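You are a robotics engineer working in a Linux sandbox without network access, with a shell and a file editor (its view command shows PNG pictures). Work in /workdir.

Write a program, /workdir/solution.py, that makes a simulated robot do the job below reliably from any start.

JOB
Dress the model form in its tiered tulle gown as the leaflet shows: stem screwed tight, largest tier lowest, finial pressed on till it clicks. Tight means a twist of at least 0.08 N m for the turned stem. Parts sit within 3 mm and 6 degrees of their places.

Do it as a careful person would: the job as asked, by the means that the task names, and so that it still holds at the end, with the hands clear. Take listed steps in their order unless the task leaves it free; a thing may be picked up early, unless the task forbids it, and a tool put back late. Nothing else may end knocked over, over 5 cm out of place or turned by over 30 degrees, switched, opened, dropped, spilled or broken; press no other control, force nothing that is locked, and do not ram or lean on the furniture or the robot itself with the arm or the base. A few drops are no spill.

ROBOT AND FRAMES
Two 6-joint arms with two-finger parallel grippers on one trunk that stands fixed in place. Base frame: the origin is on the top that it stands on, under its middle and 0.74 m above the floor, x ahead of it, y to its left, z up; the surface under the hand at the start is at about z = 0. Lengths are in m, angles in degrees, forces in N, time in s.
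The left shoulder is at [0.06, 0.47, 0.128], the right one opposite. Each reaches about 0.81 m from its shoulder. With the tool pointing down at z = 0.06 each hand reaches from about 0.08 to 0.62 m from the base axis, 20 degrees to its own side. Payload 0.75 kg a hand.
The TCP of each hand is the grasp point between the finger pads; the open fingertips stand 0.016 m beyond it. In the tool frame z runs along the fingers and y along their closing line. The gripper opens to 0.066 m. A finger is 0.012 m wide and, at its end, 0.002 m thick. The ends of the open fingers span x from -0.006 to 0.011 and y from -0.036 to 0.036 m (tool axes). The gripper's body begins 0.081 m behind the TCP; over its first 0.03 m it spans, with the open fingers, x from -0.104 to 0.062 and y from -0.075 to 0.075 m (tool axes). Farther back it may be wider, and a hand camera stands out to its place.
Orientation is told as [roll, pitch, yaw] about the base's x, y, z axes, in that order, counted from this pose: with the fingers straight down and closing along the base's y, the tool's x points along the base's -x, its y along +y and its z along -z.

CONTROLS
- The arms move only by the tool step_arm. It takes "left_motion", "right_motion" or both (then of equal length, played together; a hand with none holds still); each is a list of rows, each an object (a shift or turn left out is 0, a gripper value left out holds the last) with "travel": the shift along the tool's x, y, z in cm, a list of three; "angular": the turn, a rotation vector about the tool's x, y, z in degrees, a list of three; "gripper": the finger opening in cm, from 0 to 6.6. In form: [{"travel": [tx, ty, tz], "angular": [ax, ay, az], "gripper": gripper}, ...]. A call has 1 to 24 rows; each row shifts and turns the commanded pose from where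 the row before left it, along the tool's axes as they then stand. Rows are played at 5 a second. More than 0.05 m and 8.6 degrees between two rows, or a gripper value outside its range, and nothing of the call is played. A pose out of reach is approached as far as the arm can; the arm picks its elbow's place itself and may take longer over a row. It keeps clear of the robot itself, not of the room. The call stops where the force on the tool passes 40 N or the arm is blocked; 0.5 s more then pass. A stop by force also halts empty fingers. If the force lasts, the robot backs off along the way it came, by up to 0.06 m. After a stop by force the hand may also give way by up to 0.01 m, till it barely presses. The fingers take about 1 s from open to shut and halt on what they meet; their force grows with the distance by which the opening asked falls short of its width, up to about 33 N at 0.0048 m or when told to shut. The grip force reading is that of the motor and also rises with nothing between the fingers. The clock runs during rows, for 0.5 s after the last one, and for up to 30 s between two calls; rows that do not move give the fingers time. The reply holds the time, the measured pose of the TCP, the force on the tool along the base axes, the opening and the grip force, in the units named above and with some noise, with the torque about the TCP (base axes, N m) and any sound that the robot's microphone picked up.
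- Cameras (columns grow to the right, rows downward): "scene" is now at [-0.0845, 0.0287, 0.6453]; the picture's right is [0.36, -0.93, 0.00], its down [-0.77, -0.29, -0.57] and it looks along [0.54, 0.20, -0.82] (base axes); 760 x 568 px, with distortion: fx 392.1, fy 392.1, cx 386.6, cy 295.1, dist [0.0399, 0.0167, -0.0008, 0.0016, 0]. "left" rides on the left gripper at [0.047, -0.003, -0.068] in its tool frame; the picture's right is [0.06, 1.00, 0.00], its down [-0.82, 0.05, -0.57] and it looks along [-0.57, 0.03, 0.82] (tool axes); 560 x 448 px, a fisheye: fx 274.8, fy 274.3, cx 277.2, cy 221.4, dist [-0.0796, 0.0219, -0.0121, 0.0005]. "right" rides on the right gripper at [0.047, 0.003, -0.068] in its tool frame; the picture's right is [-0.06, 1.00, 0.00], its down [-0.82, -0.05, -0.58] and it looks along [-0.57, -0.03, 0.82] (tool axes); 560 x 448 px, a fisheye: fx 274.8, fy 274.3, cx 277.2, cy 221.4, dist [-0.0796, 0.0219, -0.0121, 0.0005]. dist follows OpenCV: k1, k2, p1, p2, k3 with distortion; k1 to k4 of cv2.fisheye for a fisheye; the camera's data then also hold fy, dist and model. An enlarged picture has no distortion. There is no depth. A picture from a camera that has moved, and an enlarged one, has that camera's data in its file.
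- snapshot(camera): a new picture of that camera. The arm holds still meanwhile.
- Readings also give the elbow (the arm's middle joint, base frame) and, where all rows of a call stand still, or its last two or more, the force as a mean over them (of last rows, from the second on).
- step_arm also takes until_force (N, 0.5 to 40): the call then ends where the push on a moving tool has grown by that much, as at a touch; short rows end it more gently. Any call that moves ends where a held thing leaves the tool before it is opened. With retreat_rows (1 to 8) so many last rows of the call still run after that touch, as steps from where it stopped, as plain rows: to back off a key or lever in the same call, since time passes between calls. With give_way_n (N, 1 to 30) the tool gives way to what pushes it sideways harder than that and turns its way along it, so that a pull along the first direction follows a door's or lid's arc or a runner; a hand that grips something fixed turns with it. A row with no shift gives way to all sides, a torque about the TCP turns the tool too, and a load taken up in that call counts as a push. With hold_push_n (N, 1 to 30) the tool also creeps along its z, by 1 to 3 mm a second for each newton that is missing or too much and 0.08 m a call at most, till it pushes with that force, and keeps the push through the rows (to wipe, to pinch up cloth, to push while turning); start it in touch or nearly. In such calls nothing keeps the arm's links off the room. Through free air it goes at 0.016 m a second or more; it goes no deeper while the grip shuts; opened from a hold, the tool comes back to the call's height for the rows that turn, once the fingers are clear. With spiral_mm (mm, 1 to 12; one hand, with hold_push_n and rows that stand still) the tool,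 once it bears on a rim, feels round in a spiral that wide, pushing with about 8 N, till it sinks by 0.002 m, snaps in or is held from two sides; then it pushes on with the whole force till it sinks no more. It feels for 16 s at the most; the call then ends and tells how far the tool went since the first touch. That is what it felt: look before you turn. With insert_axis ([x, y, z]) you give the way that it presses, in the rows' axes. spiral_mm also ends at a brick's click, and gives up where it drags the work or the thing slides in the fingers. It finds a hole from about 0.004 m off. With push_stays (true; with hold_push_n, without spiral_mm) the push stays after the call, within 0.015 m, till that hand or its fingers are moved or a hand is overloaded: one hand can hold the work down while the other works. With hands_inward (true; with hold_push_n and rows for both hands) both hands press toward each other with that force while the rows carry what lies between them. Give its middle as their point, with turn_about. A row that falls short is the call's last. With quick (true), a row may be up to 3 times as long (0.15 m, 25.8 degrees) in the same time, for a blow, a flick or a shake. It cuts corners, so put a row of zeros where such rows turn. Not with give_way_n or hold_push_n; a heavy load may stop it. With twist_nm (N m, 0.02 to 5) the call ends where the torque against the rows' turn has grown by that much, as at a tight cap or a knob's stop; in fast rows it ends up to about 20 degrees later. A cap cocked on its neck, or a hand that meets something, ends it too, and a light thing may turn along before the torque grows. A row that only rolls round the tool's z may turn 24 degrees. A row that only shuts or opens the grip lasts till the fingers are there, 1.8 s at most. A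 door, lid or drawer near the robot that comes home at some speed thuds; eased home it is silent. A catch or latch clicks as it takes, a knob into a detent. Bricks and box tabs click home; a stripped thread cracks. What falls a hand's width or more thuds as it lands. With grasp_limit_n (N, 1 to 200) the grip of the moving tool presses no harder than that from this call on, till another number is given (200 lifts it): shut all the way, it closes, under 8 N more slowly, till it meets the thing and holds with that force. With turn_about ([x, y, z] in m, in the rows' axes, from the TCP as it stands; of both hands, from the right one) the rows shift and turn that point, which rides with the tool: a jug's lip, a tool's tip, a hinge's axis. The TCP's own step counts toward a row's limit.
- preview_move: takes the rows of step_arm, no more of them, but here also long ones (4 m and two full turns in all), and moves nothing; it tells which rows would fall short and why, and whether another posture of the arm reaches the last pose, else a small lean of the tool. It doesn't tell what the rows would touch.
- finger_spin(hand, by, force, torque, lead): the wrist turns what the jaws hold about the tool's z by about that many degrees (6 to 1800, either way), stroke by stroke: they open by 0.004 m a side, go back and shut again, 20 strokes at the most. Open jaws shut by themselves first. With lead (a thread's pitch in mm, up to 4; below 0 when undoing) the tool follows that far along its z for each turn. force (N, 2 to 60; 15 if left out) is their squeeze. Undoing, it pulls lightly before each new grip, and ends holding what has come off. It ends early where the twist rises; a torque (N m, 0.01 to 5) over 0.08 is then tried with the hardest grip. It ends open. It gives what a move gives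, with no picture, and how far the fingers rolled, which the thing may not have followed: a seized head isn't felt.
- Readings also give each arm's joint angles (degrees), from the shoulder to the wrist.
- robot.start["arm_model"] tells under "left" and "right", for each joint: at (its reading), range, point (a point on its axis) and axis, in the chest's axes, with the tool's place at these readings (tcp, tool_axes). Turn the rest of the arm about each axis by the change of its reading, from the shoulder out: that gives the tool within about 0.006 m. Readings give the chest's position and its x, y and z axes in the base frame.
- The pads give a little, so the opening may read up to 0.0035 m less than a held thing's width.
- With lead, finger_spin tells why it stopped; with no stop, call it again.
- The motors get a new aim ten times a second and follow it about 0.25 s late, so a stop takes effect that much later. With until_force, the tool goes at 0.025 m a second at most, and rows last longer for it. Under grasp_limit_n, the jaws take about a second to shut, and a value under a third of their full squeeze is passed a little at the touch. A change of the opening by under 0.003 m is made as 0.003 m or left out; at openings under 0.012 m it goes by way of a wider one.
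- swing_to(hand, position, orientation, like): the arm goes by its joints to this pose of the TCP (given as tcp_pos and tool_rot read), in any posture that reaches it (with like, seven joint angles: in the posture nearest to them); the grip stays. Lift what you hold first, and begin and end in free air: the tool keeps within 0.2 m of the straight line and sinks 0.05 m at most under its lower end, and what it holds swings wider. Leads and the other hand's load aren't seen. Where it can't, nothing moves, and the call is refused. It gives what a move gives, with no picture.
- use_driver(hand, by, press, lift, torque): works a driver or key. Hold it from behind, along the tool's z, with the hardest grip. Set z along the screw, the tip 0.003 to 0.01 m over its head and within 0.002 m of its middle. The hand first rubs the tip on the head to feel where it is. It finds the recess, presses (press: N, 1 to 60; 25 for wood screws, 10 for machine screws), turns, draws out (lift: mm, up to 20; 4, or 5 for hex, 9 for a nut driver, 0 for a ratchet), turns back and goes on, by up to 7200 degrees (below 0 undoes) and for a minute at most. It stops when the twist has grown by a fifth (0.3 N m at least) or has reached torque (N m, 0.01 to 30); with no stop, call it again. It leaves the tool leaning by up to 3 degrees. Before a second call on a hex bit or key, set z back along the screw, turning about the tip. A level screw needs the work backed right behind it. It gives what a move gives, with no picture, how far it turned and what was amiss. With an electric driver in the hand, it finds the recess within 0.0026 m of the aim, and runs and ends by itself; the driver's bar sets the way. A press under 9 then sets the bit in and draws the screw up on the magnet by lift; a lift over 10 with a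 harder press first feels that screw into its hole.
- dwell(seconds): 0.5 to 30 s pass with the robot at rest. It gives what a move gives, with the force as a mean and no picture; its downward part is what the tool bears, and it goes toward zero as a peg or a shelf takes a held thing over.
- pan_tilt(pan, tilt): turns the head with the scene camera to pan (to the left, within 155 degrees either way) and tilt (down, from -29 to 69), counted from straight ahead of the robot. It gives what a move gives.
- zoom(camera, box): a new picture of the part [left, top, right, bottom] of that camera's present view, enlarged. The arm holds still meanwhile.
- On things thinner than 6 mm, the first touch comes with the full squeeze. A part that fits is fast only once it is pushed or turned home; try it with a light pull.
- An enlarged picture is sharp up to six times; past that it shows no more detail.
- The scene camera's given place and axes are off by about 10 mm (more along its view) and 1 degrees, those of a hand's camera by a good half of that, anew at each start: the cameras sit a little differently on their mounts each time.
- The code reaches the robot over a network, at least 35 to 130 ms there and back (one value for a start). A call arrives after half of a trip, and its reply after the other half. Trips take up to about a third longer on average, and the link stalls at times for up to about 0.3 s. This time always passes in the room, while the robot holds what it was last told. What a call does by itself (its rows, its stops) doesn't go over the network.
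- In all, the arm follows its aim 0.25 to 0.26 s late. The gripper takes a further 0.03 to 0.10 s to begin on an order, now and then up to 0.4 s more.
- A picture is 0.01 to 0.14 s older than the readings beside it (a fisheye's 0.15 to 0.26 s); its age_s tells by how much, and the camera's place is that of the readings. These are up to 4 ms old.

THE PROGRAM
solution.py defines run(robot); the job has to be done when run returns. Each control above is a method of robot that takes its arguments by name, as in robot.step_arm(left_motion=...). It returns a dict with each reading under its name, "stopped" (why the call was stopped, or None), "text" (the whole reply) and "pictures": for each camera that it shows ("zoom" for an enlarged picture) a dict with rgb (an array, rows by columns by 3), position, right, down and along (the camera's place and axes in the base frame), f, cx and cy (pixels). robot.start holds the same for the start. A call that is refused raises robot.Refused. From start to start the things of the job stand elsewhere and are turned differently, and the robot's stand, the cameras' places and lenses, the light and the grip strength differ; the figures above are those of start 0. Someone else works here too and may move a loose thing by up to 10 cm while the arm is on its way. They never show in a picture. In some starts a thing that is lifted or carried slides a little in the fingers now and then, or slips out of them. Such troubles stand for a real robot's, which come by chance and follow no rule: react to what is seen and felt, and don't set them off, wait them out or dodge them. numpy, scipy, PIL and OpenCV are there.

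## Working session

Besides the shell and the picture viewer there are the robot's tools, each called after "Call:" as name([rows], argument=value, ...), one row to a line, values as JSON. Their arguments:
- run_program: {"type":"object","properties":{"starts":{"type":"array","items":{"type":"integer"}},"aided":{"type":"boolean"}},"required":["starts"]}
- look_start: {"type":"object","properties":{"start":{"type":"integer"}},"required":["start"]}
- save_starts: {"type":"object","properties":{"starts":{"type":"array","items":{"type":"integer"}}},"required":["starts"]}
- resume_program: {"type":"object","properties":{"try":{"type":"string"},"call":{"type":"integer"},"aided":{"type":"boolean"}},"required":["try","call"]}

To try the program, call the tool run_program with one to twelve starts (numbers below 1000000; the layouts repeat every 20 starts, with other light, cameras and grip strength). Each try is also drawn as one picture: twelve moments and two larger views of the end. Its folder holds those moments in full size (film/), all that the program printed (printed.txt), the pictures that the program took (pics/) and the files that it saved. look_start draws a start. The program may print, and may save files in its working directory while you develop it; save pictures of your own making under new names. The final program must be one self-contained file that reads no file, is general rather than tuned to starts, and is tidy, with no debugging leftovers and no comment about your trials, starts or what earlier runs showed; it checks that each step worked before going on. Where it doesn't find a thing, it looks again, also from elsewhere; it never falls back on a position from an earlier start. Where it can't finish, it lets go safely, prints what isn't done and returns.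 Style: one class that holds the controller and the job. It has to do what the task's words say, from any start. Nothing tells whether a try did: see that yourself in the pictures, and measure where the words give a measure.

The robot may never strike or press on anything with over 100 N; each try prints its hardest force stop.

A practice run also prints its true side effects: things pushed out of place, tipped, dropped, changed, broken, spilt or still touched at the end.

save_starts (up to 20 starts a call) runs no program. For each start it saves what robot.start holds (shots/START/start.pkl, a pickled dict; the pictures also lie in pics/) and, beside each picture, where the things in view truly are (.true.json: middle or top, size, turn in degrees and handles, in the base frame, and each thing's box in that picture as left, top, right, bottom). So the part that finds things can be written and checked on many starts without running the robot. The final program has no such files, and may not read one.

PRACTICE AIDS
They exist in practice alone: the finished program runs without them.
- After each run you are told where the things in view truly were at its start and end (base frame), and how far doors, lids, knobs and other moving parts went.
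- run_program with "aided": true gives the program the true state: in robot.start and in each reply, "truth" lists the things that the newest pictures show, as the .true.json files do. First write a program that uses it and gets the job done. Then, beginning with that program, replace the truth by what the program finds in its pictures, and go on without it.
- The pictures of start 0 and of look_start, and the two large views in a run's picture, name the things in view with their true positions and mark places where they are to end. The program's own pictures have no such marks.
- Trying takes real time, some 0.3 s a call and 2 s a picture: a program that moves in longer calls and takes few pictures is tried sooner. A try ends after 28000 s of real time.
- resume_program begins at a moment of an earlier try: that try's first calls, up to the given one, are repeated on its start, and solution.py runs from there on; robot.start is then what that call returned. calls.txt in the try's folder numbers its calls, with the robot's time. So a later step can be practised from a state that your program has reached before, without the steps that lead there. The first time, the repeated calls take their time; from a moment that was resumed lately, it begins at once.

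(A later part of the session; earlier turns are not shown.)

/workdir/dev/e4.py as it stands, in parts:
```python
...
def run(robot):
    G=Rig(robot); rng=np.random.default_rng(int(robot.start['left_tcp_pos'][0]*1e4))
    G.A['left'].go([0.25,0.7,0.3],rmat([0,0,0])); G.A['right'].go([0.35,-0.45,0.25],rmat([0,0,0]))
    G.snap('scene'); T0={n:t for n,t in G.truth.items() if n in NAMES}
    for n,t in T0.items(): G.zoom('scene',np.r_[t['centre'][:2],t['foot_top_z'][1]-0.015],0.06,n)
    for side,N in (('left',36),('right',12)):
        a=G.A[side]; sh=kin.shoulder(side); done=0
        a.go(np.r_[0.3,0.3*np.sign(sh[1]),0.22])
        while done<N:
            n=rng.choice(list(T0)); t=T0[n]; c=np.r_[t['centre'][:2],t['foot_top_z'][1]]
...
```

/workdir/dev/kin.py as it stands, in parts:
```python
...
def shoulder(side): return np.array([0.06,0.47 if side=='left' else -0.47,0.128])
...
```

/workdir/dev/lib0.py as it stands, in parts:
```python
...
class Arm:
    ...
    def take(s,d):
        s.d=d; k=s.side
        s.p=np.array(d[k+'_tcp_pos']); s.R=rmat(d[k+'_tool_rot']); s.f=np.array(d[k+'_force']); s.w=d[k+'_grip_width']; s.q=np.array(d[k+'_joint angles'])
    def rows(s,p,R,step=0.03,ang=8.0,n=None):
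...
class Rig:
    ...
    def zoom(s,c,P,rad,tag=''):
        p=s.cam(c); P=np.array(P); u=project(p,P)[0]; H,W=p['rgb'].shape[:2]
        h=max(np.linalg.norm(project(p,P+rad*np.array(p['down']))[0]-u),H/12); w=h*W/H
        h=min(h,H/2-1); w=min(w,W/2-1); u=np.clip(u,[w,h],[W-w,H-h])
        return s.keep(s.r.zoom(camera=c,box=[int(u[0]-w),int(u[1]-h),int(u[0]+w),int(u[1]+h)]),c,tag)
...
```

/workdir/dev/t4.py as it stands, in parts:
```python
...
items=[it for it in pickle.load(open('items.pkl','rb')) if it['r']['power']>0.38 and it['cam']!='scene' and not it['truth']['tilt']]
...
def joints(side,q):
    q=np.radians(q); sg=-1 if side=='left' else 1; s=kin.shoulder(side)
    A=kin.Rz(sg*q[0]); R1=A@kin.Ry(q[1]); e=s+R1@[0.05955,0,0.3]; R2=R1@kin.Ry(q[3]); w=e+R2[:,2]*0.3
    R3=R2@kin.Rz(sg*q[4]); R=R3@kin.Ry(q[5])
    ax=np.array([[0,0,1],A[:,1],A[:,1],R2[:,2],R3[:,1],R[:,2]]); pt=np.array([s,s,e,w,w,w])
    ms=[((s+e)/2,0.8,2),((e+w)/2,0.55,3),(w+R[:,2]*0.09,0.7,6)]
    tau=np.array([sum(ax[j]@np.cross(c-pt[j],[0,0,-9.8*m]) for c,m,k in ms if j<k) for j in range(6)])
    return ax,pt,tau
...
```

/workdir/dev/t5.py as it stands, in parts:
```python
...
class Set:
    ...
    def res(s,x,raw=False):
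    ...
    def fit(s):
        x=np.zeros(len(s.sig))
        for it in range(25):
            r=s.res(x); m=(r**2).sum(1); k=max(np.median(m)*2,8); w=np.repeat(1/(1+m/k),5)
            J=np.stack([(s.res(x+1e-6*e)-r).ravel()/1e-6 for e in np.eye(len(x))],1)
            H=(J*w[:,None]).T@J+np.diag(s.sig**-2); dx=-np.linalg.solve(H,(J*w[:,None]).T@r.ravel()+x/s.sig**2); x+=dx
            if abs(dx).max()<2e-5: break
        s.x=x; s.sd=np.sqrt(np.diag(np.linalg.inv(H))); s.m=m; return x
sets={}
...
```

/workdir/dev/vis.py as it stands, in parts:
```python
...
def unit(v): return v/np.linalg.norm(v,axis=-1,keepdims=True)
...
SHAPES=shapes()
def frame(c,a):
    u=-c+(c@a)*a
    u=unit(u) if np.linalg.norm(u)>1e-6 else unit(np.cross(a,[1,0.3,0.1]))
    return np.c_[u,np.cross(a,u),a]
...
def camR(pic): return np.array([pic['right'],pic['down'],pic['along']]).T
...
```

View /workdir/view/a.png

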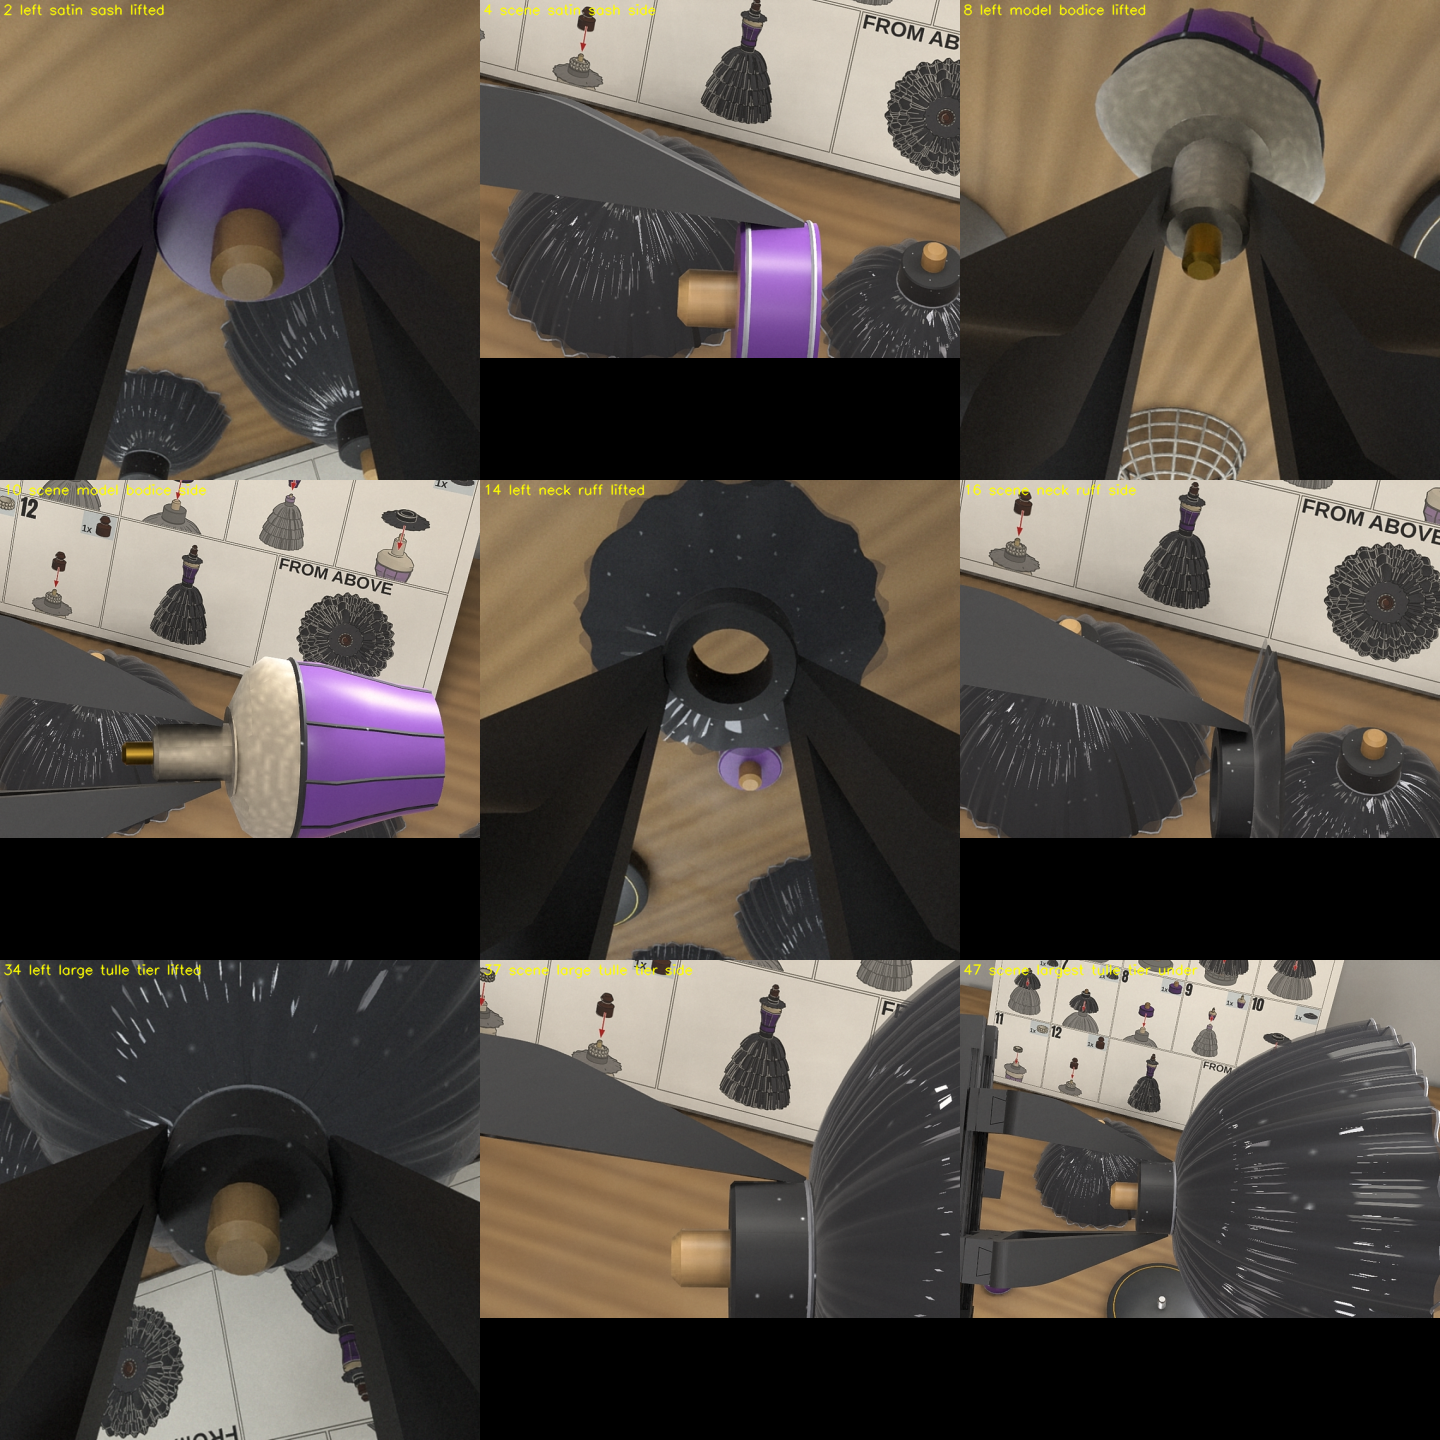

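```bash
cd /workdir/dev; python3 -c "import scipy,cv2,numpy; print(scipy.__version__,cv2.__version__,numpy.__version__)"; cat > t6.py <<'EOF'
# refit part dimensions with camera poses taken from the fitted arm model
from t5 import *
import vis
from scipy.optimize import least_squares
for k,its in sets.items():
    S=Set(its,['off','mt','mr','sc','dz','obj','bt','br']); x=S.fit()
    print(k,'sc',x[S.sl['sc']]*100,'+-',S.sd[S.sl['sc']]*100,'dz',x[S.sl['dz']]*1000)
    E=S.res(x); R=S.res(x,True)
    for it,r,m in zip(its,R,S.m): it['raw']=r; it['m']=m
import collections
for n in SHAPES:
    I=[it for it in items if it['name']==n and 'raw' in it]
    if I:
        R=np.array([it['raw'] for it in I]); D=np.array([np.linalg.norm(it['pv']) for it in I])
        v=np.array([camR(it['pic'])@unit(it['pv']) for it in I]); along=(R[:,:3]*v).sum(1)/D/10
        print(n,len(I),'depth%% near %.2f far %.2f sd %.2f'%(np.median(along[D<0.2]) if (D<0.2).any() else 0,np.median(along[D>=0.2]) if (D>=.2).any() else 0,1.48*np.median(abs(along-np.median(along)))),'ang',1.48*np.median(abs(R[:,3:]),0),'chi',np.percentile([it['m'] for it in I],[50,90]),'pow',np.percentile([it['r']['power'] for it in I],[10,50,90]))
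EOF
python3 t6.py
```

```text
1.16.1 4.12.0 2.3.5
('start0', 'left') sc [-0.6  -1.06 -0.05  0.59 -0.55] +- [0.15 0.18 0.31 0.35 0.32] dz [-0.12  0.11 -0.22  0.12  0.11]
('start0', 'right') sc [-0.81 -1.36  0.    0.   -0.86] +- [0.36 0.4  1.   1.   0.87] dz [-0.25  0.18  0.    0.    0.07]
('start10', 'left') sc [-0.26 -0.72 -0.14  0.44 -1.04] +- [0.18 0.19 0.3  0.29 0.3 ] dz [-0.1   0.18 -0.23 -0.03  0.18]
('start10', 'right') sc [-0.75 -1.16  0.    0.39  0.  ] +- [0.23 0.36 1.   0.83 1.  ] dz [ 0.32  0.1   0.   -0.42  0.  ]
('start14', 'left') sc [-0.49 -1.07 -0.23  0.    0.  ] +- [0.21 0.23 0.6  1.   1.  ] dz [-0.1   0.26 -0.16  0.    0.  ]
('start14', 'right') sc [-0.07 -1.15  0.    0.   -0.35] +- [0.24 0.33 1.   1.   0.69] dz [-0.07 -0.02  0.    0.    0.09]
largest 15 depth% near -0.24 far -0.05 sd 0.26 ang [0.09 0.12] chi [1.24 2.56] pow [0.49 0.59 0.63]
large 20 depth% near -0.02 far 0.01 sd 0.21 ang [0.12 0.22] chi [0.66 1.78] pow [0.54 0.56 0.61]
medium 18 depth% near -0.02 far 0.18 sd 0.28 ang [0.15 0.22] chi [1.23 1.76] pow [0.51 0.55 0.6 ]
small 13 depth% near -0.01 far 0.23 sd 0.38 ang [0.21 0.17] chi [0.96 4.57] pow [0.52 0.59 0.65]
cage 21 depth% near -0.21 far 0.04 sd 0.36 ang [0.14 0.45] chi [1.52 9.42] pow [0.44 0.5  0.57]
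sash 26 depth% near -0.11 far 0.04 sd 0.82 ang [0.7  0.75] chi [ 5.2  84.87] pow [0.5  0.57 0.62]
foot 36 depth% near 0.03 far -0.05 sd 0.20 ang [0.56 0.52] chi [ 2.2  15.03] pow [0.45 0.59 0.72]
bodice 19 depth% near -0.13 far -0.36 sd 0.29 ang [0.5  0.58] chi [ 2.97 11.89] pow [0.43 0.47 0.57]
ruff 20 depth% near 0.38 far -0.44 sd 0.97 ang [1.6  0.71] chi [ 5.21 24.92] pow [0.42 0.49 0.64]
choker 23 depth% near 0.24 far -0.85 sd 0.84 ang [0.54 0.51] chi [1.4 4.3] pow [0.52 0.6  0.66]
```

```bash
mkdir -p /workdir/dev/src; cd /workdir/dev/src; cat > a_head.py <<'EOF'
"""Dresses the model form in its tiered tulle gown.

The head camera finds the parts, the hand cameras measure them by fitting their outlines, and the
same measurements calibrate both arms. Lengths are in m and angles in radians, except in the table
of parts, which is in mm.
"""
from types import SimpleNamespace as Record

import cv2
import numpy as np
from scipy.spatial import ConvexHull
from scipy.spatial.transform import Rotation

DEG = np.pi / 180
UP = np.array([0.0, 0.0, 1.0])

# ---------------------------------------------------------------------------------- the robot
SHOULDER = {'left': np.array([0.06, 0.47, 0.128]), 'right': np.array([0.06, -0.47, 0.128])}
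UPPER_ARM = np.array([0.05955, 0.0, 0.3])
FOREARM = 0.3
HAND = 0.2
PINCH = 0.015  # the fingers taper, so they hold this far beyond the TCP
WIDE_OPEN = 0.066
TOOL_DOWN = np.diag([-1.0, 1.0, -1.0])
JOINT_LOW = np.array([-150, -95, 22, -165, 12, -168]) * DEG
JOINT_HIGH = np.array([150, 66, 174, 165, 122, 168]) * DEG
PARKED = {'left': np.array([8, -25, 105, 0, 100, 0]) * DEG,
          'right': np.array([-3, -20, 105, 0, 95, 0]) * DEG}
# Upright cylinders (x, y, radius, top) around the head's pole and the bases of the arms.
BODY = [(0.0, 0.0, 0.055, 0.8)] + [(x, y, radius, top) for x, y, _ in SHOULDER.values()
                                   for radius, top in ((0.11, 0.02), (0.075, 0.17))]
# How far off the robot may be. A hand: six joint zeros, then shift and turn of the arm's base
# and of the camera on its mount. The left base defines the frame that everything is kept in.
DOUBT = {
    'left': np.r_[0, .3, .3, 4, 3, 3, 0, 0, .7, .2, .2, 0, 6, 6, 6, .4, .4, .4],
    'right': np.r_[2, .3, .3, 4, 3, 3, 10, 10, .7, .2, .2, 0, 6, 6, 6, .4, .4, .4],
    'scene': np.r_[np.zeros(12), 15, 15, 20, 1.5, 1.5, 1.5]}
DOUBT_UNITS = np.repeat([DEG, DEG, 0.001, DEG, 0.001, DEG], 3)


# ---------------------------------------------------------------------------------- the parts
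def peg(z):
    return [(6, z, 'rs'), (6, z + 10, 'rs'), (4, z + 12, 'r'), (0, z + 12, '')]


def tier(label, radius, top):
    drop = top - 16
    return Record(
        label=label, pivot=top, view=(top - 2, 26), rings=[(16.33, top - 15.2)],
        profile=[(0, 0, ''), (radius, 0, ''), (15.92, drop, 's'), (15.92, top - 0.8, 'rs'),
                 (15.14, top, 'r')] + peg(top),
        hull=[(radius, 0.35 * drop), (0.87 * radius, 0.62 * drop), (0.66 * radius, 0.84 * drop),
              (0.42 * radius, drop), (16, top + 12)],
        grip=(top - 9, 32), rise=16, depth=12)


# profile: (radius, height, marks) from the bottom up; 'r' marks a rim that shows as an edge and
#   's' a side, up to the next row, that shows in silhouette.
# rings: thin bright lines. pivot: the height at which a part's position is told.
# view: height and radius of the ball that a close look takes in.
# hull: (radius, top) of cylinders that enclose it. grip: height and width where it is held.
# rise: how far it lifts the pivot of the stack. depth: how far it slides onto the part below.
SHAPES = {
    'foot': Record(
        label='foot', pivot=16, view=(16, 62), rings=[(47.0, 15.7)],
        profile=[(0, 0, ''), (53.9, 0, 'rs'), (53.9, 10, 'rs'), (48.1, 16, ''), (3.5, 16, 'rs'),
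                 (3.5, 31.8, 'rs'), (2.9, 32.4, 'r'), (0, 32.4, '')],
        hull=[(54, 16), (4, 33)], grip=(25, 7), rise=16, depth=0),
    'stem': Record(
        label='turned stem', pivot=40, view=(26, 33), rings=[],
        profile=[(0, 8, ''), (4.05, 8, ''), (4.05, 0, 'r'), (12.75, 0, 'rs'), (13.6, 1.1, 'rs'),
                 (13.6, 12.1, 'rs'), (11.9, 15.4, 'rs'), (13.6, 18, 'rs'), (13.6, 38.9, 'rs'),
                 (12.75, 40, 'r')] + peg(40),
        hull=[(14, 52)], grip=(28, 27), rise=40, depth=16),
    'cage': Record(
        label='hoop cage', pivot=64, view=(60, 26), rings=[],
        profile=[(0, 42, ''), (16.1, 42, 's'), (16.1, 63.2, 'rs'), (15.3, 64, 'r')] + peg(64),
        hull=[(56, 18), (48, 32), (34, 46), (16, 76)], grip=(55, 32), rise=22, depth=12),
    'largest': tier('largest tier', 80, 100),
    'large': tier('large tier', 75, 80),
    'medium': tier('medium tier', 64, 67),
    'small': tier('small tier', 51, 53),
    'sash': Record(
        label='satin sash', pivot=16, view=(14, 26), rings=[(17.1, 0.9), (17.1, 14.7)],
        profile=[(0, 0, ''), (17.05, 0, 's'), (17.05, 15, 's'), (16.05, 16, 'r')] + peg(16),
        hull=[(17, 28)], grip=(8, 34), rise=16, depth=12),
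    'bodice': Record(
        label='bodice', pivot=72, view=(66, 22), rings=[],
        profile=[(0, 52, ''), (12, 52, 's'), (12, 52.9, 'r'), (7.5, 52.9, 'rs'), (7.5, 71, 'rs'),
                 (6.25, 72.1, 'r'), (2.93, 72.1, 'rs'), (2.93, 79.05, 'rs'), (2, 80, 'r'),
                 (0, 80, '')],
        hull=[(26, 50), (8, 80)], grip=(60, 15), rise=72, depth=12),
    'ruff': Record(
        label='neck ruff', pivot=11, view=(7, 22), rings=[],
        profile=[(7.88, 0, 'rs'), (27, 0, ''), (12.05, 3.5, 'rs'), (12.05, 11, 'r'),
                 (7.88, 11, 'r'), (7.88, 0, '')],
        hull=[(29, 4), (12, 11)], grip=(6.5, 24), rise=-8, depth=19),
    'choker': Record(
        label='pearl choker', pivot=8, view=(4, 20), rings=[],
        profile=[(7.9, 0, 'rs'), (11.6, 0, ''), (11.6, 5, ''), (9.65, 8.1, 'r'), (7.9, 8.1, 'r'),
                 (7.9, 0, '')],
        hull=[(12, 8)], grip=(3.5, 23), rise=8, depth=8),
    'finial': Record(
        label='finial', pivot=13, view=(13, 21), rings=[],
        profile=[(0, 8, ''), (3.17, 8, ''), (3.17, 0, 'r'), (10, 0, 'rs'), (10, 12.7, 'rs'),
                 (5.8, 15, 'rs'), (5, 16.9, 'rs'), (7.66, 21.1, 'rs'), (4.7, 26, 'r'), (0, 26, '')],
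        hull=[(10, 26)], grip=(7, 20), rise=13, depth=8)}
ORDER = list(SHAPES)


class Setback(Exception):
    """A step did not work out."""


EOF
cat > b_geom.py <<'EOF'
# ---------------------------------------------------------------------------------- geometry
def length(vectors):
    return np.linalg.norm(vectors, axis=-1)


def unit(vectors):
    return vectors / (length(vectors)[..., None] + 1e-12)


def spin(vectors):
    return Rotation.from_rotvec(vectors).as_matrix()


def euler(order, *angles):
    return Rotation.from_euler(order, np.stack(np.broadcast_arrays(*angles), -1)).as_matrix()


def apply(rotations, vectors):
    return np.einsum('...ij,...j->...i', rotations, vectors)


def undo(rotations, vectors):
    return np.einsum('...ji,...j->...i', rotations, vectors)


def angle_between(a, b):
    return np.arctan2(length(np.cross(a, b)), np.sum(a * b, -1))


def align(a, b):
    """The least rotation that turns direction a into b."""
    return spin(unit(np.cross(a, b)) * angle_between(a, b)[..., None])


def tool_axes(heading, lean):
    """Fingers down with the camera facing along heading, then leant to point that way."""
    return euler('ZY', heading, -np.asarray(lean)) @ TOOL_DOWN


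def arm_chain(joints):
    """TCP, tool axes, wrist and elbow, told from the shoulder."""
    turn, lift, bend, twist, pitch, roll = np.moveaxis(joints, -1, 0)
    elbow = euler('ZY', turn, lift) @ UPPER_ARM
    forearm = euler('ZY', turn, lift + bend)
    wrist = elbow + FOREARM * forearm[..., 2]
    axes = forearm @ euler('ZYZ', twist, pitch, roll)
    return wrist + HAND * axes[..., 2], axes, wrist, elbow


def arm_joints(tcp, axes):
    """The inverse of arm_chain. Out of reach, the arm is stretched toward the pose."""
    wrist = tcp - HAND * axes[..., 2]
    upper, span = length(UPPER_ARM), length(wrist)
    kink = np.arctan2(UPPER_ARM[0], UPPER_ARM[2])
    at_shoulder = np.clip((upper ** 2 + span ** 2 - FOREARM ** 2) / (2 * upper * span), -1, 1)
    at_elbow = np.clip((upper ** 2 + FOREARM ** 2 - span ** 2) / (2 * upper * FOREARM), -1, 1)
    turn = np.arctan2(wrist[..., 1], wrist[..., 0])
    lift = np.arctan2(length(wrist[..., :2]), wrist[..., 2]) - np.arccos(at_shoulder) - kink
    bend = np.pi - np.arccos(at_elbow) + kink
    rest = np.swapaxes(euler('ZY', turn, lift + bend), -1, -2) @ axes
    return np.stack([turn, lift, bend, np.arctan2(rest[..., 1, 2], rest[..., 0, 2]),
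                     np.arccos(np.clip(rest[..., 2, 2], -1, 1)),
                     np.arctan2(rest[..., 2, 1], -rest[..., 2, 0])], -1)


def joint_room(joints):
    """The least angle by which a joint stays within its range; below 0 if one doesn't."""
    room = np.minimum(joints - JOINT_LOW, JOINT_HIGH - joints).min(-1)
    # With the long side of the gripper toward the forearm, the wrist folds less far.
    folded = np.where(abs(joints[..., 5]) > 90 * DEG, 110 * DEG - joints[..., 4], np.inf)
    return np.minimum(room, folded)


def hand_points(opening):
    """Points on the fingers, the camera and the body of a gripper, in tool axes."""
    points = [(x, side * (opening / 2 + y), z) for side in (-1, 1)
              for z, half, thick in ((0.016, 0.005, 0.003), (-0.005, 0.01, 0.012),
                                     (-0.03, 0.014, 0.022), (-0.055, 0.018, 0.03))
              for x in (-half, half) for y in (0, thick)]
    points += [(x, y, -0.066) for x in (0.035, 0.056) for y in (-0.015, 0.015)]
    points += [(x, y, z) for x in np.linspace(-0.104, 0.062, 7)
               for y in np.linspace(-0.075, 0.075, 6) for z in (-0.081, -0.125)
               if z > -0.1 or abs(y) > 0.07 or not -0.1 < x < 0.06]
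    points += [(x, y, -0.17) for x in (-0.04, 0.04) for y in (-0.04, 0.04)]
    return np.array(points)


def hull_points(shape, base, axis):
    """Points around a part."""
    round_about = np.arange(10) * np.pi / 5
    levels = [(shape.hull[0][0], 0)] + shape.hull
    points = [(r * np.cos(a), r * np.sin(a), z) for r, z in levels for a in round_about]
    return base + np.array(points) @ align(UP, axis).T / 1000


def hull_cylinders(shape, base, axis):
    """Upright cylinders (x, y, radius, top) that enclose a part."""
    if axis[2] > 0.95:
        return [(base[0], base[1], r / 1000, base[2] + z / 1000) for r, z in shape.hull]
    levels = [(shape.hull[0][0], 0)] + shape.hull
    balls = [(base + axis * z / 1000, r / 1000) for r, z in levels]
    return [(middle[0], middle[1], r, middle[2] + r) for middle, r in balls]


def gap(points, cylinders):
    """The distance of each point from the nearest cylinder; below 0 inside one."""
    x, y, radius, top = np.array(cylinders, 'f4').T
    points = points.astype('f4')[..., None]
    beside = np.hypot(points[..., 0, :] - x, points[..., 1, :] - y) - radius
    return np.maximum(beside, points[..., 2, :] - top).min(-1)


EOF
cat > c_vision.py <<'EOF'
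# ---------------------------------------------------------------------------------- outlines
def camera_axes(picture):
    return np.array([picture['right'], picture['down'], picture['along']]).T


def lens_pixel(picture, point):
    """Where a point, given in the camera's axes, lies in a picture that isn't enlarged."""
    k = picture['dist']
    off = length(point[:2]) + 1e-9
    if picture['model'] == 'fisheye':
        t = np.arctan2(off, point[2])
        radius = t * (1 + k[0] * t ** 2 + k[1] * t ** 4 + k[2] * t ** 6 + k[3] * t ** 8)
    else:
        t = off / max(point[2], 1e-3)
        radius = t * (1 + k[0] * t ** 2 + k[1] * t ** 4)
    return point[:2] / off * radius * picture['f'] + [picture['cx'], picture['cy']]


def pixels(view, points):
    return points[..., :2] / points[..., 2:] * view.f + view.centre


def visible(shape, points, eye):
    """Which points of a turned part no band of its profile hides from the eye (part's axes)."""
    r, z = np.array([row[:2] for row in shape.profile], float).T
    rise = np.where(abs(np.diff(z)) < 1e-3, 1e-3, np.diff(z))
    slope = np.diff(r) / rise
    ray = unit(eye - points)
    radius, growth = r[:-1] + slope * (points[:, 2:] - z[:-1]), slope * ray[:, 2:]
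    a = np.sum(ray[:, :2] ** 2, 1, keepdims=True) - growth ** 2
    b = np.sum(points[:, :2] * ray[:, :2], 1, keepdims=True) - radius * growth
    c = np.sum(points[:, :2] ** 2, 1, keepdims=True) - radius ** 2
    square = b * b - a * c
    hidden = np.zeros(len(points), bool)
    for sign in (1, -1):
        far = (sign * np.sqrt(np.maximum(square, 0)) - b) / np.where(abs(a) < 1e-12, 1e-12, a)
        share = (points[:, 2:] + far * ray[:, 2:] - z[:-1]) / rise
        hidden |= ((square > 0) & (far > 0.4) & (share >= 0) & (share <= 1)).any(1)
    return ~hidden


def outline(shape, eye, step):
    """Rows (point, tangent, is a ring) along the lines that a part shows, in its own axes (mm)."""
    lines = []
    circles = [(r, z, 0) for r, z, marks in shape.profile if 'r' in marks]
    for r, z, ring in circles + [(r, z, 1) for r, z in shape.rings]:
        count = int(np.clip(2 * np.pi * r / step, 12, 90))
        a = (np.arange(count) + 0.5) * 2 * np.pi / count
        lines.append(np.broadcast_arrays(r * np.cos(a), r * np.sin(a), z,
                                         -np.sin(a), np.cos(a), 0, ring))
    for (r1, z1, marks), (r2, z2, _) in zip(shape.profile, shape.profile[1:]):
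        if 's' not in marks or z1 == z2:
            continue
        cos = (r1 + (r2 - r1) / (z2 - z1) * (eye[2] - z1)) / eye[0]
        if abs(cos) < 1:
            count = max(1, int(np.hypot(r2 - r1, z2 - z1) / step))
            share = (np.arange(count) + 0.5) / count
            r, z = r1 + (r2 - r1) * share, z1 + (z2 - z1) * share
            for sin in np.sqrt(1 - cos ** 2) * np.array([1, -1]):
                lines.append(np.broadcast_arrays(r * cos, r * sin, z, (r2 - r1) * cos,
                                                 (r2 - r1) * sin, z2 - z1, 0))
    rows = np.hstack(lines).T
    return rows[visible(shape, rows[:, :3], eye)]


def trace(view, shape, pivot, axis, spacing):
    """The outline in a view: points (camera's axes), pixels, normals and which are rings."""
    base = pivot - axis * shape.pivot / 1000
    across = unit(base @ axis * axis - base + 1e-9)
    axes = np.c_[across, np.cross(axis, across), axis]
    rows = outline(shape, -base @ axes * 1000, max(spacing * pivot[2] * 1000 / view.f, 0.6))
    points = base + rows[:, :3] @ axes.T / 1000
    at = pixels(view, points)
    along = unit(pixels(view, points + unit(rows[:, 3:6]) @ axes.T * 1e-5) - at)
    keep = (at > 3).all(1) & (at < view.size - 4).all(1) & (points[:, 2] > 0.01)
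    return points[keep], at[keep], (along[:, ::-1] * [1, -1])[keep], rows[keep, 6] > 0


def edges_across(view, at, normals, rings, reach, blur, line_width):
    """Offsets along each normal at which an edge (or a bright line) lies, and their strengths."""
    if blur not in view.blurred:
        view.blurred[blur] = cv2.GaussianBlur(view.tone, (0, 0), blur)
    step = blur / 1.5
    k, count = max(1, round(line_width / step)), int(reach / step)
    offsets = np.arange(-count - k, count + k + 1) * step
    tone = 0
    for aside in (-2, 0, 2):
        start = at + aside * normals[:, ::-1] * [-1, 1]
        spots = (start[:, None] + offsets[:, None] * normals[:, None]).astype('f4')
        tone = tone + cv2.remap(view.blurred[blur], spots, None, cv2.INTER_LINEAR,
                                borderMode=cv2.BORDER_REPLICATE) / 3
    end = len(offsets) - k
    edge = length(tone[:, k + 1:end + 1] - tone[:, k - 1:end - 1]) * 1.875
    grey = tone.mean(2)
    left, right = grey[:, k:-k] - grey[:, :-2 * k], grey[:, k:-k] - grey[:, 2 * k:]
    line = np.where(np.minimum(left, right) > 0, 0.85 * (left + right), 0)
    strength = np.where(rings[:, None], line, edge)
    a, b, c = strength[:, :-2], strength[:, 1:-1], strength[:, 2:]
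    peak = (b > a) & (b >= c) & (b > 0.035)
    exact = offsets[k + 1:-k - 1] + step * 0.5 * (a - c) / np.minimum(a - 2 * b + c, -1e-9)
    return np.where(peak, exact, 0), np.where(peak, b / (b + 0.15), 0)


def slide_outline(view, shape, pivot, axes, reach, scales=(1,)):
    """Slides outlines over a view; gives (score, pivot, axis) of the best places, best first."""
    shrink = min(1, pivot[2] / view.f / 0.0005)
    small = cv2.resize(view.tone, None, fx=shrink, fy=shrink, interpolation=cv2.INTER_AREA)
    small = cv2.GaussianBlur(small, (0, 0), 0.8)
    dx, dy = cv2.Sobel(small, cv2.CV_32F, 1, 0) / 8, cv2.Sobel(small, cv2.CV_32F, 0, 1) / 8
    xx, yy, xy = (dx * dx).sum(2), (dy * dy).sum(2), (dx * dy).sum(2)
    field = cv2.GaussianBlur(np.dstack([xx - yy, 2 * xy]) / (xx + yy + 4e-4)[..., None], (0, 0), 1)
    n = int(reach / pivot[2] * view.f * shrink) + 1
    field = np.pad(field, ((n, n + 1), (n, n + 1), (0, 0)))
    found = []
    for axis in axes:
        for scale in scales:
            _, at, normals, _ = trace(view, shape, pivot * scale, axis, 2 / shrink)
            if len(at) < 10:
                continue
            nx, ny = normals.T.astype('f4')
            cells = np.round((at + 0.5) * shrink - 0.5).astype(int)
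            score = sum(field[y:y + 2 * n + 1, x:x + 2 * n + 1] @ weight for (x, y), weight
                        in zip(cells, np.c_[nx * nx - ny * ny, 2 * nx * ny])) / len(at)
            for _ in range(2):
                y, x = np.unravel_index(score.argmax(), score.shape)
                shift = np.array([x - n, y - n, 0]) / shrink * pivot[2] / view.f
                found.append((score[y, x], (pivot + shift) * scale, axis))
                score[max(0, y - 4):y + 5, max(0, x - 4):x + 5] = -1
    return sorted(found, key=lambda place: -place[0])


def fit_outline(view, shape, pivot, axis, tilt_doubt):
    """Draws an outline onto the edges near it. Gives its pose in the camera's axes, how well the
    edges back it (power) and how firmly they fix it (information), or None."""
    first_pivot, first_axis = pivot, axis
    prior = np.repeat([0.01, tilt_doubt], 3) ** -2.0
    mm = view.f / pivot[2] / 1000
    widths = [mm * 0.7 ** k for k in range(12) if mm * 0.7 ** k > 0.7] + [0.7, 0.7]
    for width in widths:
        points, at, normals, rings = trace(view, shape, pivot, axis, 6)
        if len(points) < 12:
            return None
        offsets, strengths = edges_across(view, at, normals, rings, 3 * width + 2,
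                                          1 + (width > 4.5), max(0.7 * mm, 2))
        pull = np.c_[normals, -np.sum(normals * points[:, :2], 1) / points[:, 2]]
        pull *= view.f / points[:, 2:]
        slopes = np.c_[pull, np.cross(points - pivot, pull)]
        back = np.r_[first_pivot - pivot, np.cross(axis, first_axis)]
        step = np.zeros(6)
        for _ in range(3):
            votes = strengths * np.exp(-0.5 * ((offsets - (slopes @ step)[:, None]) / width) ** 2)
            total = votes.sum(1)
            weighted = slopes.T * total / (total + 0.1) / max(width, 1) ** 2 / 4
            information = weighted @ slopes
            aims = (votes * offsets).sum(1) / (total + 1e-9)
            step = np.linalg.solve(information + np.diag(prior), weighted @ aims + prior * back)
        pivot, axis = pivot + step[:3], spin(step[3:]) @ axis
    near = abs(offsets - (slopes @ step)[:, None]) < max(1, 0.12 * mm)
    return Record(pivot=pivot, axis=axis, power=(strengths * near).max(1).mean(),
                  information=information)


def best_fit(view, shape, pivot, axes, reach, tilt_doubt):
    """Seeks a part within reach of a place, with its axis near one of axes (camera's axes)."""
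    scales = (0.92, 1, 1.08) if reach > 0.012 and len(axes) == 1 else (1,)
    places = slide_outline(view, shape, pivot, axes, reach, scales)[:3 + len(axes) // 8]
    fits = [fit_outline(view, shape, at, axis, tilt_doubt) for _, at, axis in places]
    return max(filter(None, fits), key=lambda fit: fit.power, default=None)


def fit_weights(fit):
    """Two directions across the fitted axis, and the matrix that turns a miss of the pivot and
    a tilt about these directions into standard deviations."""
    across = align(UP, fit.axis)[:, :2]
    pick = np.block([[np.eye(3), np.zeros((3, 3))], [np.zeros((2, 3)), across.T]])
    spread = pick @ np.linalg.inv(fit.information + np.eye(6)) @ pick.T
    spread += np.diag([3e-4, 3e-4, 3e-4, 0.005, 0.005]) ** 2
    spread[:3, :3] += np.outer(fit.pivot, fit.pivot) * 0.004 ** 2
    return across, np.linalg.cholesky(np.linalg.inv(spread)).T


EOF
```

```text
(no output)
```

```bash
cd /workdir/dev/src; cat > e_ctrl.py <<'EOF'
class Dresser:
    """The controller of both arms and the job that it does."""

    def __init__(self, robot):
        self.robot = robot
        self.arms = {side: Record(side=side, sag=np.zeros(6), load=None, grip=WIDE_OPEN)
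                     for side in SHOULDER}
        self.read(robot.start)
        self.lenses = {camera: robot.start['pictures'][camera] for camera in DOUBT}
        for side, arm in self.arms.items():
            arm.aim = arm.joints
            tcp, axes, _, _ = arm_chain(arm.joints)
            arm.camera_place = undo(axes, self.lenses[side]['position'] - SHOULDER[side] - tcp)
            arm.camera_axes = axes.T @ camera_axes(self.lenses[side])
        self.errors = {camera: np.zeros(18) for camera in DOUBT}
        self.sightings, self.marks = [], []
        self.parts = {name: Record(name=name, shape=shape, pivot=None, axis=UP, mark=None,
                                   fit=None, fitted=False) for name, shape in SHAPES.items()}

    # ------------------------------------------------------------------------------ readings
    def read(self, reply):
        for side, arm in self.arms.items():
            axes = euler('xyz', *np.radians(reply[side + '_tool_rot'])) @ TOOL_DOWN
            arm.joints = arm_joints(reply[side + '_tcp_pos'] - SHOULDER[side], axes)
            arm.width = reply[side + '_grip_width']
        return reply

    def tool_pose(self, side, joints=None, errors=None):
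        """Where a tool truly is at these readings."""
        joints = self.arms[side].joints if joints is None else joints
        errors = self.errors[side] if errors is None else errors
        tcp, axes, _, _ = arm_chain(joints + errors[:6])
        tilt = spin(errors[9:12])
        return SHOULDER[side] + errors[6:9] + apply(tilt, tcp), tilt @ axes

    def joints_for(self, side, tcp, axes):
        """The readings at which a tool truly has this pose."""
        errors = self.errors[side]
        tilt = spin(errors[9:12])
        return arm_joints(undo(tilt, tcp - SHOULDER[side] - errors[6:9]), tilt.T @ axes) - errors[:6]

    def camera_reading(self, camera, picture):
        """Six numbers that tell where the robot takes a camera to be."""
        place, axes = np.array(picture['position']), camera_axes(picture)
        if camera == 'scene':
            return np.r_[place, Rotation.from_matrix(axes).as_rotvec()]
        arm = self.arms[camera]
        tool = axes @ arm.camera_axes.T
        return arm_joints(place - tool @ arm.camera_place - SHOULDER[camera], tool)

    def camera_pose(self, camera, reading=None, errors=None):
        """Where a camera truly is at a reading, or now."""
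        errors = self.errors[camera] if errors is None else errors
        if camera == 'scene':
            if reading is None:
                reading = self.camera_reading(camera, self.lenses[camera])
            place, axes = reading[..., :3], spin(reading[..., 3:])
        else:
            arm = self.arms[camera]
            tcp, tool = self.tool_pose(camera, reading, errors)
            place, axes = tcp + tool @ arm.camera_place, tool @ arm.camera_axes
        return place + axes @ errors[12:15], axes @ spin(errors[15:])

    # ------------------------------------------------------------------------------ calibration
    def misfit(self, camera, seen, errors, marks):
        """By how many standard deviations a camera's sightings miss their upright landmarks."""
        place, axes = self.camera_pose(camera, seen.reading, errors)
        miss = undo(axes, marks - place) - seen.pivot
        tilt = undo(seen.across, np.cross(seen.axis, axes[:, 2]))
        return apply(seen.weights, np.c_[miss, tilt])

    def calibrate(self):
        """Finds the robot's errors and the landmarks' places that best explain all sightings."""
        first_mark = 18 * len(DOUBT)
        doubt = np.concatenate([DOUBT[camera] * DOUBT_UNITS + 1e-7 for camera in DOUBT]
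                               + [[1, 1, mark.doubt] for mark in self.marks])
        state = np.concatenate(list(self.errors.values()) + [mark.place for mark in self.marks])
        expected = np.r_[np.zeros(first_mark), state[first_mark:]]
        expected[first_mark + 2::3] = [mark.height for mark in self.marks]
        groups = []
        for index, camera in enumerate(DOUBT):
            fits = [fit for fit in self.sightings if fit.camera == camera]
            if fits:
                keys = ('reading', 'pivot', 'axis', 'across', 'weights', 'mark')
                seen = Record(**{key: np.array([vars(fit)[key] for fit in fits]) for key in keys})
                own = np.tile(18 * index + np.arange(18), (len(fits), 1))
                groups.append((camera, seen, np.c_[own, first_mark + 3 * seen.mark[:, None] + [0, 1, 2]]))
        for tolerance in (1e5, 1e3, 100, 15, 15):
            normal, pull = np.diag(doubt ** -2.0), (expected - state) / doubt ** 2
            for camera, seen, columns in groups:
                nudged = state[columns] + np.vstack([np.zeros(21), 1e-6 * np.eye(21)])[:, None]
                misses = np.array([self.misfit(camera, seen, x[0, :18], x[:, 18:]) for x in nudged])
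                slopes = np.moveaxis(misses[1:] - misses[0], 0, 1) / 1e-6
                trust = 1 / (1 + np.sum(misses[0] ** 2, 1) / tolerance)
                for at, slope, miss, weight in zip(columns, slopes, misses[0], trust):
                    normal[np.ix_(at, at)] += weight * slope @ slope.T
                    pull[at] -= weight * slope @ miss
            state = state + np.linalg.solve(normal, pull)
        self.errors = dict(zip(DOUBT, state[:first_mark].reshape(-1, 18)))
        for mark, place in zip(self.marks, state[first_mark:].reshape(-1, 3)):
            mark.place = place
        for part in self.parts.values():
            if part.mark is not None:
                part.pivot, part.axis = self.marks[part.mark].place, UP
            elif part.fit is not None:
                part.pivot, part.axis = self.resting_pose(part.shape, part.fit)

    def seen_pose(self, fit):
        """The pivot and axis of a fitted outline in the base frame."""
        place, axes = self.camera_pose(fit.camera, fit.reading)
        return place + axes @ fit.pivot, axes @ fit.axis

    def resting_pose(self, shape, fit):
        """The same for a part that rests on the table, which tells its distance better."""
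        place, _ = self.camera_pose(fit.camera, fit.reading)
        pivot, axis = self.seen_pose(fit)
        if fit.camera != 'scene':
            return pivot, axis
        lowest = hull_points(shape, pivot - axis * shape.pivot / 1000, axis)[:, 2].min()
        return pivot + (pivot - place) * lowest / (place[2] - pivot[2]), axis

    def note(self, part, fit, height=None):
        """Takes over where a part was seen. An upright one also serves as a landmark."""
        pivot, axis = self.seen_pose(fit)
        part.fit = fit
        if axis[2] < np.cos(15 * DEG):
            part.mark = None
        else:
            if part.mark is None:
                part.mark = len(self.marks)
                self.marks.append(Record(
                    place=pivot, height=part.shape.pivot / 1000 if height is None else height,
                    doubt=0.0002 if height is None else 0.0005))
            fit.mark = part.mark
            fit.across, fit.weights = fit_weights(fit)
            self.sightings.append(fit)
        self.calibrate()

    # ------------------------------------------------------------------------------ looking
    def view(self, camera, point, radius):
        """An enlarged picture of a ball, or None if that camera doesn't see it."""
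        place, axes = self.camera_pose(camera)
        lens, local = self.lenses[camera], undo(axes, point - place)
        size = np.array(lens['rgb'].shape[1::-1])
        middle = lens_pixel(lens, local)
        if local[2] < 0.03 or (middle < 15).any() or (middle > size - 15).any():
            return None
        across = align(UP, unit(local))[:, :2].T * radius
        half = np.max([abs(lens_pixel(lens, local + way) - middle) for way in across], 0)
        half = size * np.clip((half / size).max(), 1 / 12, 0.49)
        middle = np.clip(middle, half, size - half)
        box = np.r_[middle - half, middle + half].astype(int).tolist()
        picture = self.robot.zoom(camera=camera, box=box)['pictures']['zoom']
        rgb = picture['rgb']
        return Record(camera=camera, reading=self.camera_reading(camera, picture), rgb=rgb,
                      f=picture['f'], centre=np.array([picture['cx'], picture['cy']]),
                      size=np.array(rgb.shape[1::-1]), tone=np.log(rgb.astype('f4') + 25), blurred={})

    def fit_in(self, view, shape, pivot, axes, reach, tilt_doubt):
        """Seeks a part in a view, near a pose given in the base frame."""
        place, rotation = self.camera_pose(view.camera, view.reading)
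        middle = pivot + axes[0] * (shape.view[0] - shape.pivot) / 1000
        centred = Record(**{**vars(shape), 'pivot': shape.view[0]})
        fit = best_fit(view, centred, undo(rotation, middle - place), undo(rotation, np.array(axes)),
                       reach, tilt_doubt)
        if fit:
            fit.camera, fit.reading = view.camera, view.reading
        return fit

    def sight(self, camera, shape, pivot, axis, reach=0.008, tilt_doubt=0.05):
        """Measures a part that should be near a pose. None if it isn't there."""
        for search in [reach] + [0.005] * (reach > 0.015):
            view = self.view(camera, pivot, shape.view / 1000 + search)
            if view is None:
                return None
            place, axes = self.camera_pose(camera, view.reading)
            fit = best_fit(view, shape, undo(axes, pivot - place), [undo(axes, axis)], search, tilt_doubt)
            if fit is None or fit.power < 0.3:
                return None
            fit.camera, fit.reading = camera, view.reading
            pivot, axis = self.seen_pose(fit)
        return fit if fit.power > 0.35 else None

    # ------------------------------------------------------------------------------ room
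    def obstacles(self, parts=None):
        """Cylinders around the robot's body and the parts that stand about."""
        held = [arm.load.part for arm in self.arms.values() if arm.load]
        cylinders = list(BODY)
        for part in self.parts.values() if parts is None else parts:
            if part.pivot is not None and part not in held:
                base = part.pivot - part.axis * part.shape.pivot / 1000
                cylinders += hull_cylinders(part.shape, base, part.axis)
        return cylinders

    def clearance(self, side, joints, points, cylinders):
        """For each posture, how near the arm and these points (tool axes) come to anything."""
        tcp, axes = self.tool_pose(side, joints)
        _, _, wrist, elbow = arm_chain(joints)
        hand = tcp[:, None] + np.einsum('nij,pj->npi', axes, points)
        links = [elbow * share for share in (0.5, 0.75)]
        links += [elbow + (wrist - elbow) * share for share in np.linspace(0, 1, 7)]
        links = SHOULDER[side] + np.stack(links, 1)
        return np.minimum(gap(hand, cylinders).min(1), gap(links, cylinders).min(1) - 0.04), hand[..., 2].min(1)

    # ------------------------------------------------------------------------------ moving
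    def play(self, arm, path, grip=None, rest=0, pace=1.0, **options):
        """Commands a path of joint angles. Gives the last reply; a stop raises a Setback."""
        aims = [arm.aim]
        for goal in path:
            fine = np.linspace(aims[-1], goal, 12)
            tcp, axes, _, _ = arm_chain(fine)
            turns = Rotation.from_matrix(np.swapaxes(axes[:-1], 1, 2) @ axes[1:]).magnitude()
            count = 11 * max(length(np.diff(tcp, axis=0)).max() / 0.035, turns.max() / (8 * DEG))
            aims += list(np.linspace(aims[-1], goal, int(count / pace) + 2)[1:])
        aims += [aims[-1]] * rest
        tcp, axes, _, _ = arm_chain(np.array(aims))
        turns = Rotation.from_matrix(np.swapaxes(axes[:-1], 1, 2) @ axes[1:]).as_rotvec(degrees=True)
        rows = [{'travel': (100 * shift).tolist(), 'angular': turn.round(9).tolist()}
                for shift, turn in zip(undo(axes[:-1], np.diff(tcp, axis=0)), turns)]
        if grip is not None:
            arm.grip, rows[0]['gripper'] = grip, 100 * grip
        for first in range(0, len(rows), 24):
            motion = {arm.side + '_motion': rows[first:first + 24]}
            reply = self.read(self.robot.step_arm(**motion, **options))
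            if reply['stopped'] or 'out of reach' in reply['text']:
                arm.aim = arm.joints
                raise Setback(f"the {arm.side} arm was stopped: {reply['stopped'] or 'out of reach'}")
        arm.aim = aims[-1]
        return reply

    @staticmethod
    def friction(joints):
        """By how much each joint trails its command when it moves back and when it moves on."""
        tcp, _, wrist, elbow = arm_chain(joints)
        outward = np.array([np.cos(joints[0]), np.sin(joints[0]), 0])
        load = (0.68 * elbow + 0.65 * wrist + 0.32 * tcp) @ outward
        return (np.array([-0.18, -0.1 - 3.2 * load, -0.35, -0.15, -0.22, -0.18]) * DEG,
                np.array([0.18, 0.45, 0.35, 0.15, 0.22, 0.18]) * DEG)

    def follow(self, arm, path, **options):
        """Moves along a path of joint angles, commanding as far ahead as friction asks for."""
        lag, before, aims = arm.aim - arm.joints - arm.sag, arm.joints, []
        for last, goal in zip([before] + list(path), path):
            lag = np.clip(lag + 15 * (goal - last), *self.friction(goal))
            aims.append(goal + arm.sag + lag)
        reply = self.play(arm, aims, **options)
        back, on = self.friction(arm.joints)
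        way = path[-1] - (path[-2] if len(path) > 1 else before)
        moved = (abs(arm.joints - before) > 0.15 * DEG) & (abs(way) > 0.1 * DEG)
        lag = arm.aim - arm.joints
        arm.sag = np.where(moved, lag - np.where(way > 0, on, back),
                           np.clip(arm.sag, lag - on, lag - back))
        return reply

    def line(self, arm, tcp, axes):
        """Joint angles along the straight way to a pose."""
        start, start_axes = self.tool_pose(arm.side)
        share = np.linspace(0, 1, int(length(tcp - start) / 0.02) + 2)[1:, None]
        turn = Rotation.from_matrix(axes @ start_axes.T).as_rotvec()
        path = self.joints_for(arm.side, start + share * (tcp - start), spin(share * turn) @ start_axes)
        if joint_room(path).min() < -4 * DEG:
            raise Setback(f'the {arm.side} arm does not reach')
        return path

    def settle(self, arm, tcp, axes, within=0.0006, point=np.zeros(3), tries=7):
        """Brings the tool to a pose, till a point of it (tool axes) is that near to its place."""
        for _ in range(tries):
            now, now_axes = self.tool_pose(arm.side)
            if length((now + now_axes @ point - tcp - axes @ point) * [1, 1, 0.7]) < within:
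                break
            self.follow(arm, self.line(arm, tcp, axes), rest=1)

    def rise(self, side, joints, level):
        """Joint angles straight up to a level; where the arm runs out, up from the shoulder."""
        tcp, axes = self.tool_pose(side, joints)
        path, straight = [joints], True
        for height in np.arange(0.02, level - tcp[2] + 0.015, 0.02):
            goal = self.joints_for(side, tcp + height * UP, axes)
            straight = straight and joint_room(goal) > -2 * DEG
            path.append(goal if straight else path[-1] - [0, 0.045, 0, 0, 0, 0])
        return np.array(path)

    def travel(self, arm, goal, **options):
        """Goes to a posture: up as far as needed, across, and down."""
        points = hand_points(max(arm.width, options.get('grip', 0)))
        if arm.load:
            shape = arm.load.part.shape
            base = arm.load.pivot - arm.load.axis * shape.pivot / 1000
            points = np.vstack([points, hull_points(shape, base, arm.load.axis)])
        cylinders, best = self.obstacles(), None
        for level in np.arange(0.04, 0.47, 0.03):
            up, down = self.rise(arm.side, arm.joints, level), self.rise(arm.side, goal, level)
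            count = int(abs(down[-1] - up[-1])[:3].max() / (3 * DEG)) + 5
            across = np.linspace(up[-1], down[-1], count)
            gaps = [np.minimum(*self.clearance(arm.side, leg, points, cylinders))
                    for leg in (up, across, down)]
            score = min(gaps[1].min(), *(leg.min() + max(0.03 - leg[0], 0) for leg in gaps[::2]))
            if best is None or score > best[0] + 0.002:
                best = score, [*up[1:], *down[::-1]]
            if score > 0.025:
                break
        if best[0] < 0.005:
            raise Setback(f'the {arm.side} arm finds no free way')
        self.follow(arm, best[1], rest=2, **options)

    def park(self, arm):
        if abs(arm.joints - PARKED[arm.side]).max() > 4 * DEG:
            self.travel(arm, PARKED[arm.side])

    def use(self, side):
        """Clears the way for one arm."""
        self.park(self.arms['right' if side == 'left' else 'left'])
        return self.arms[side]

EOF
```

```text
(no output)
```

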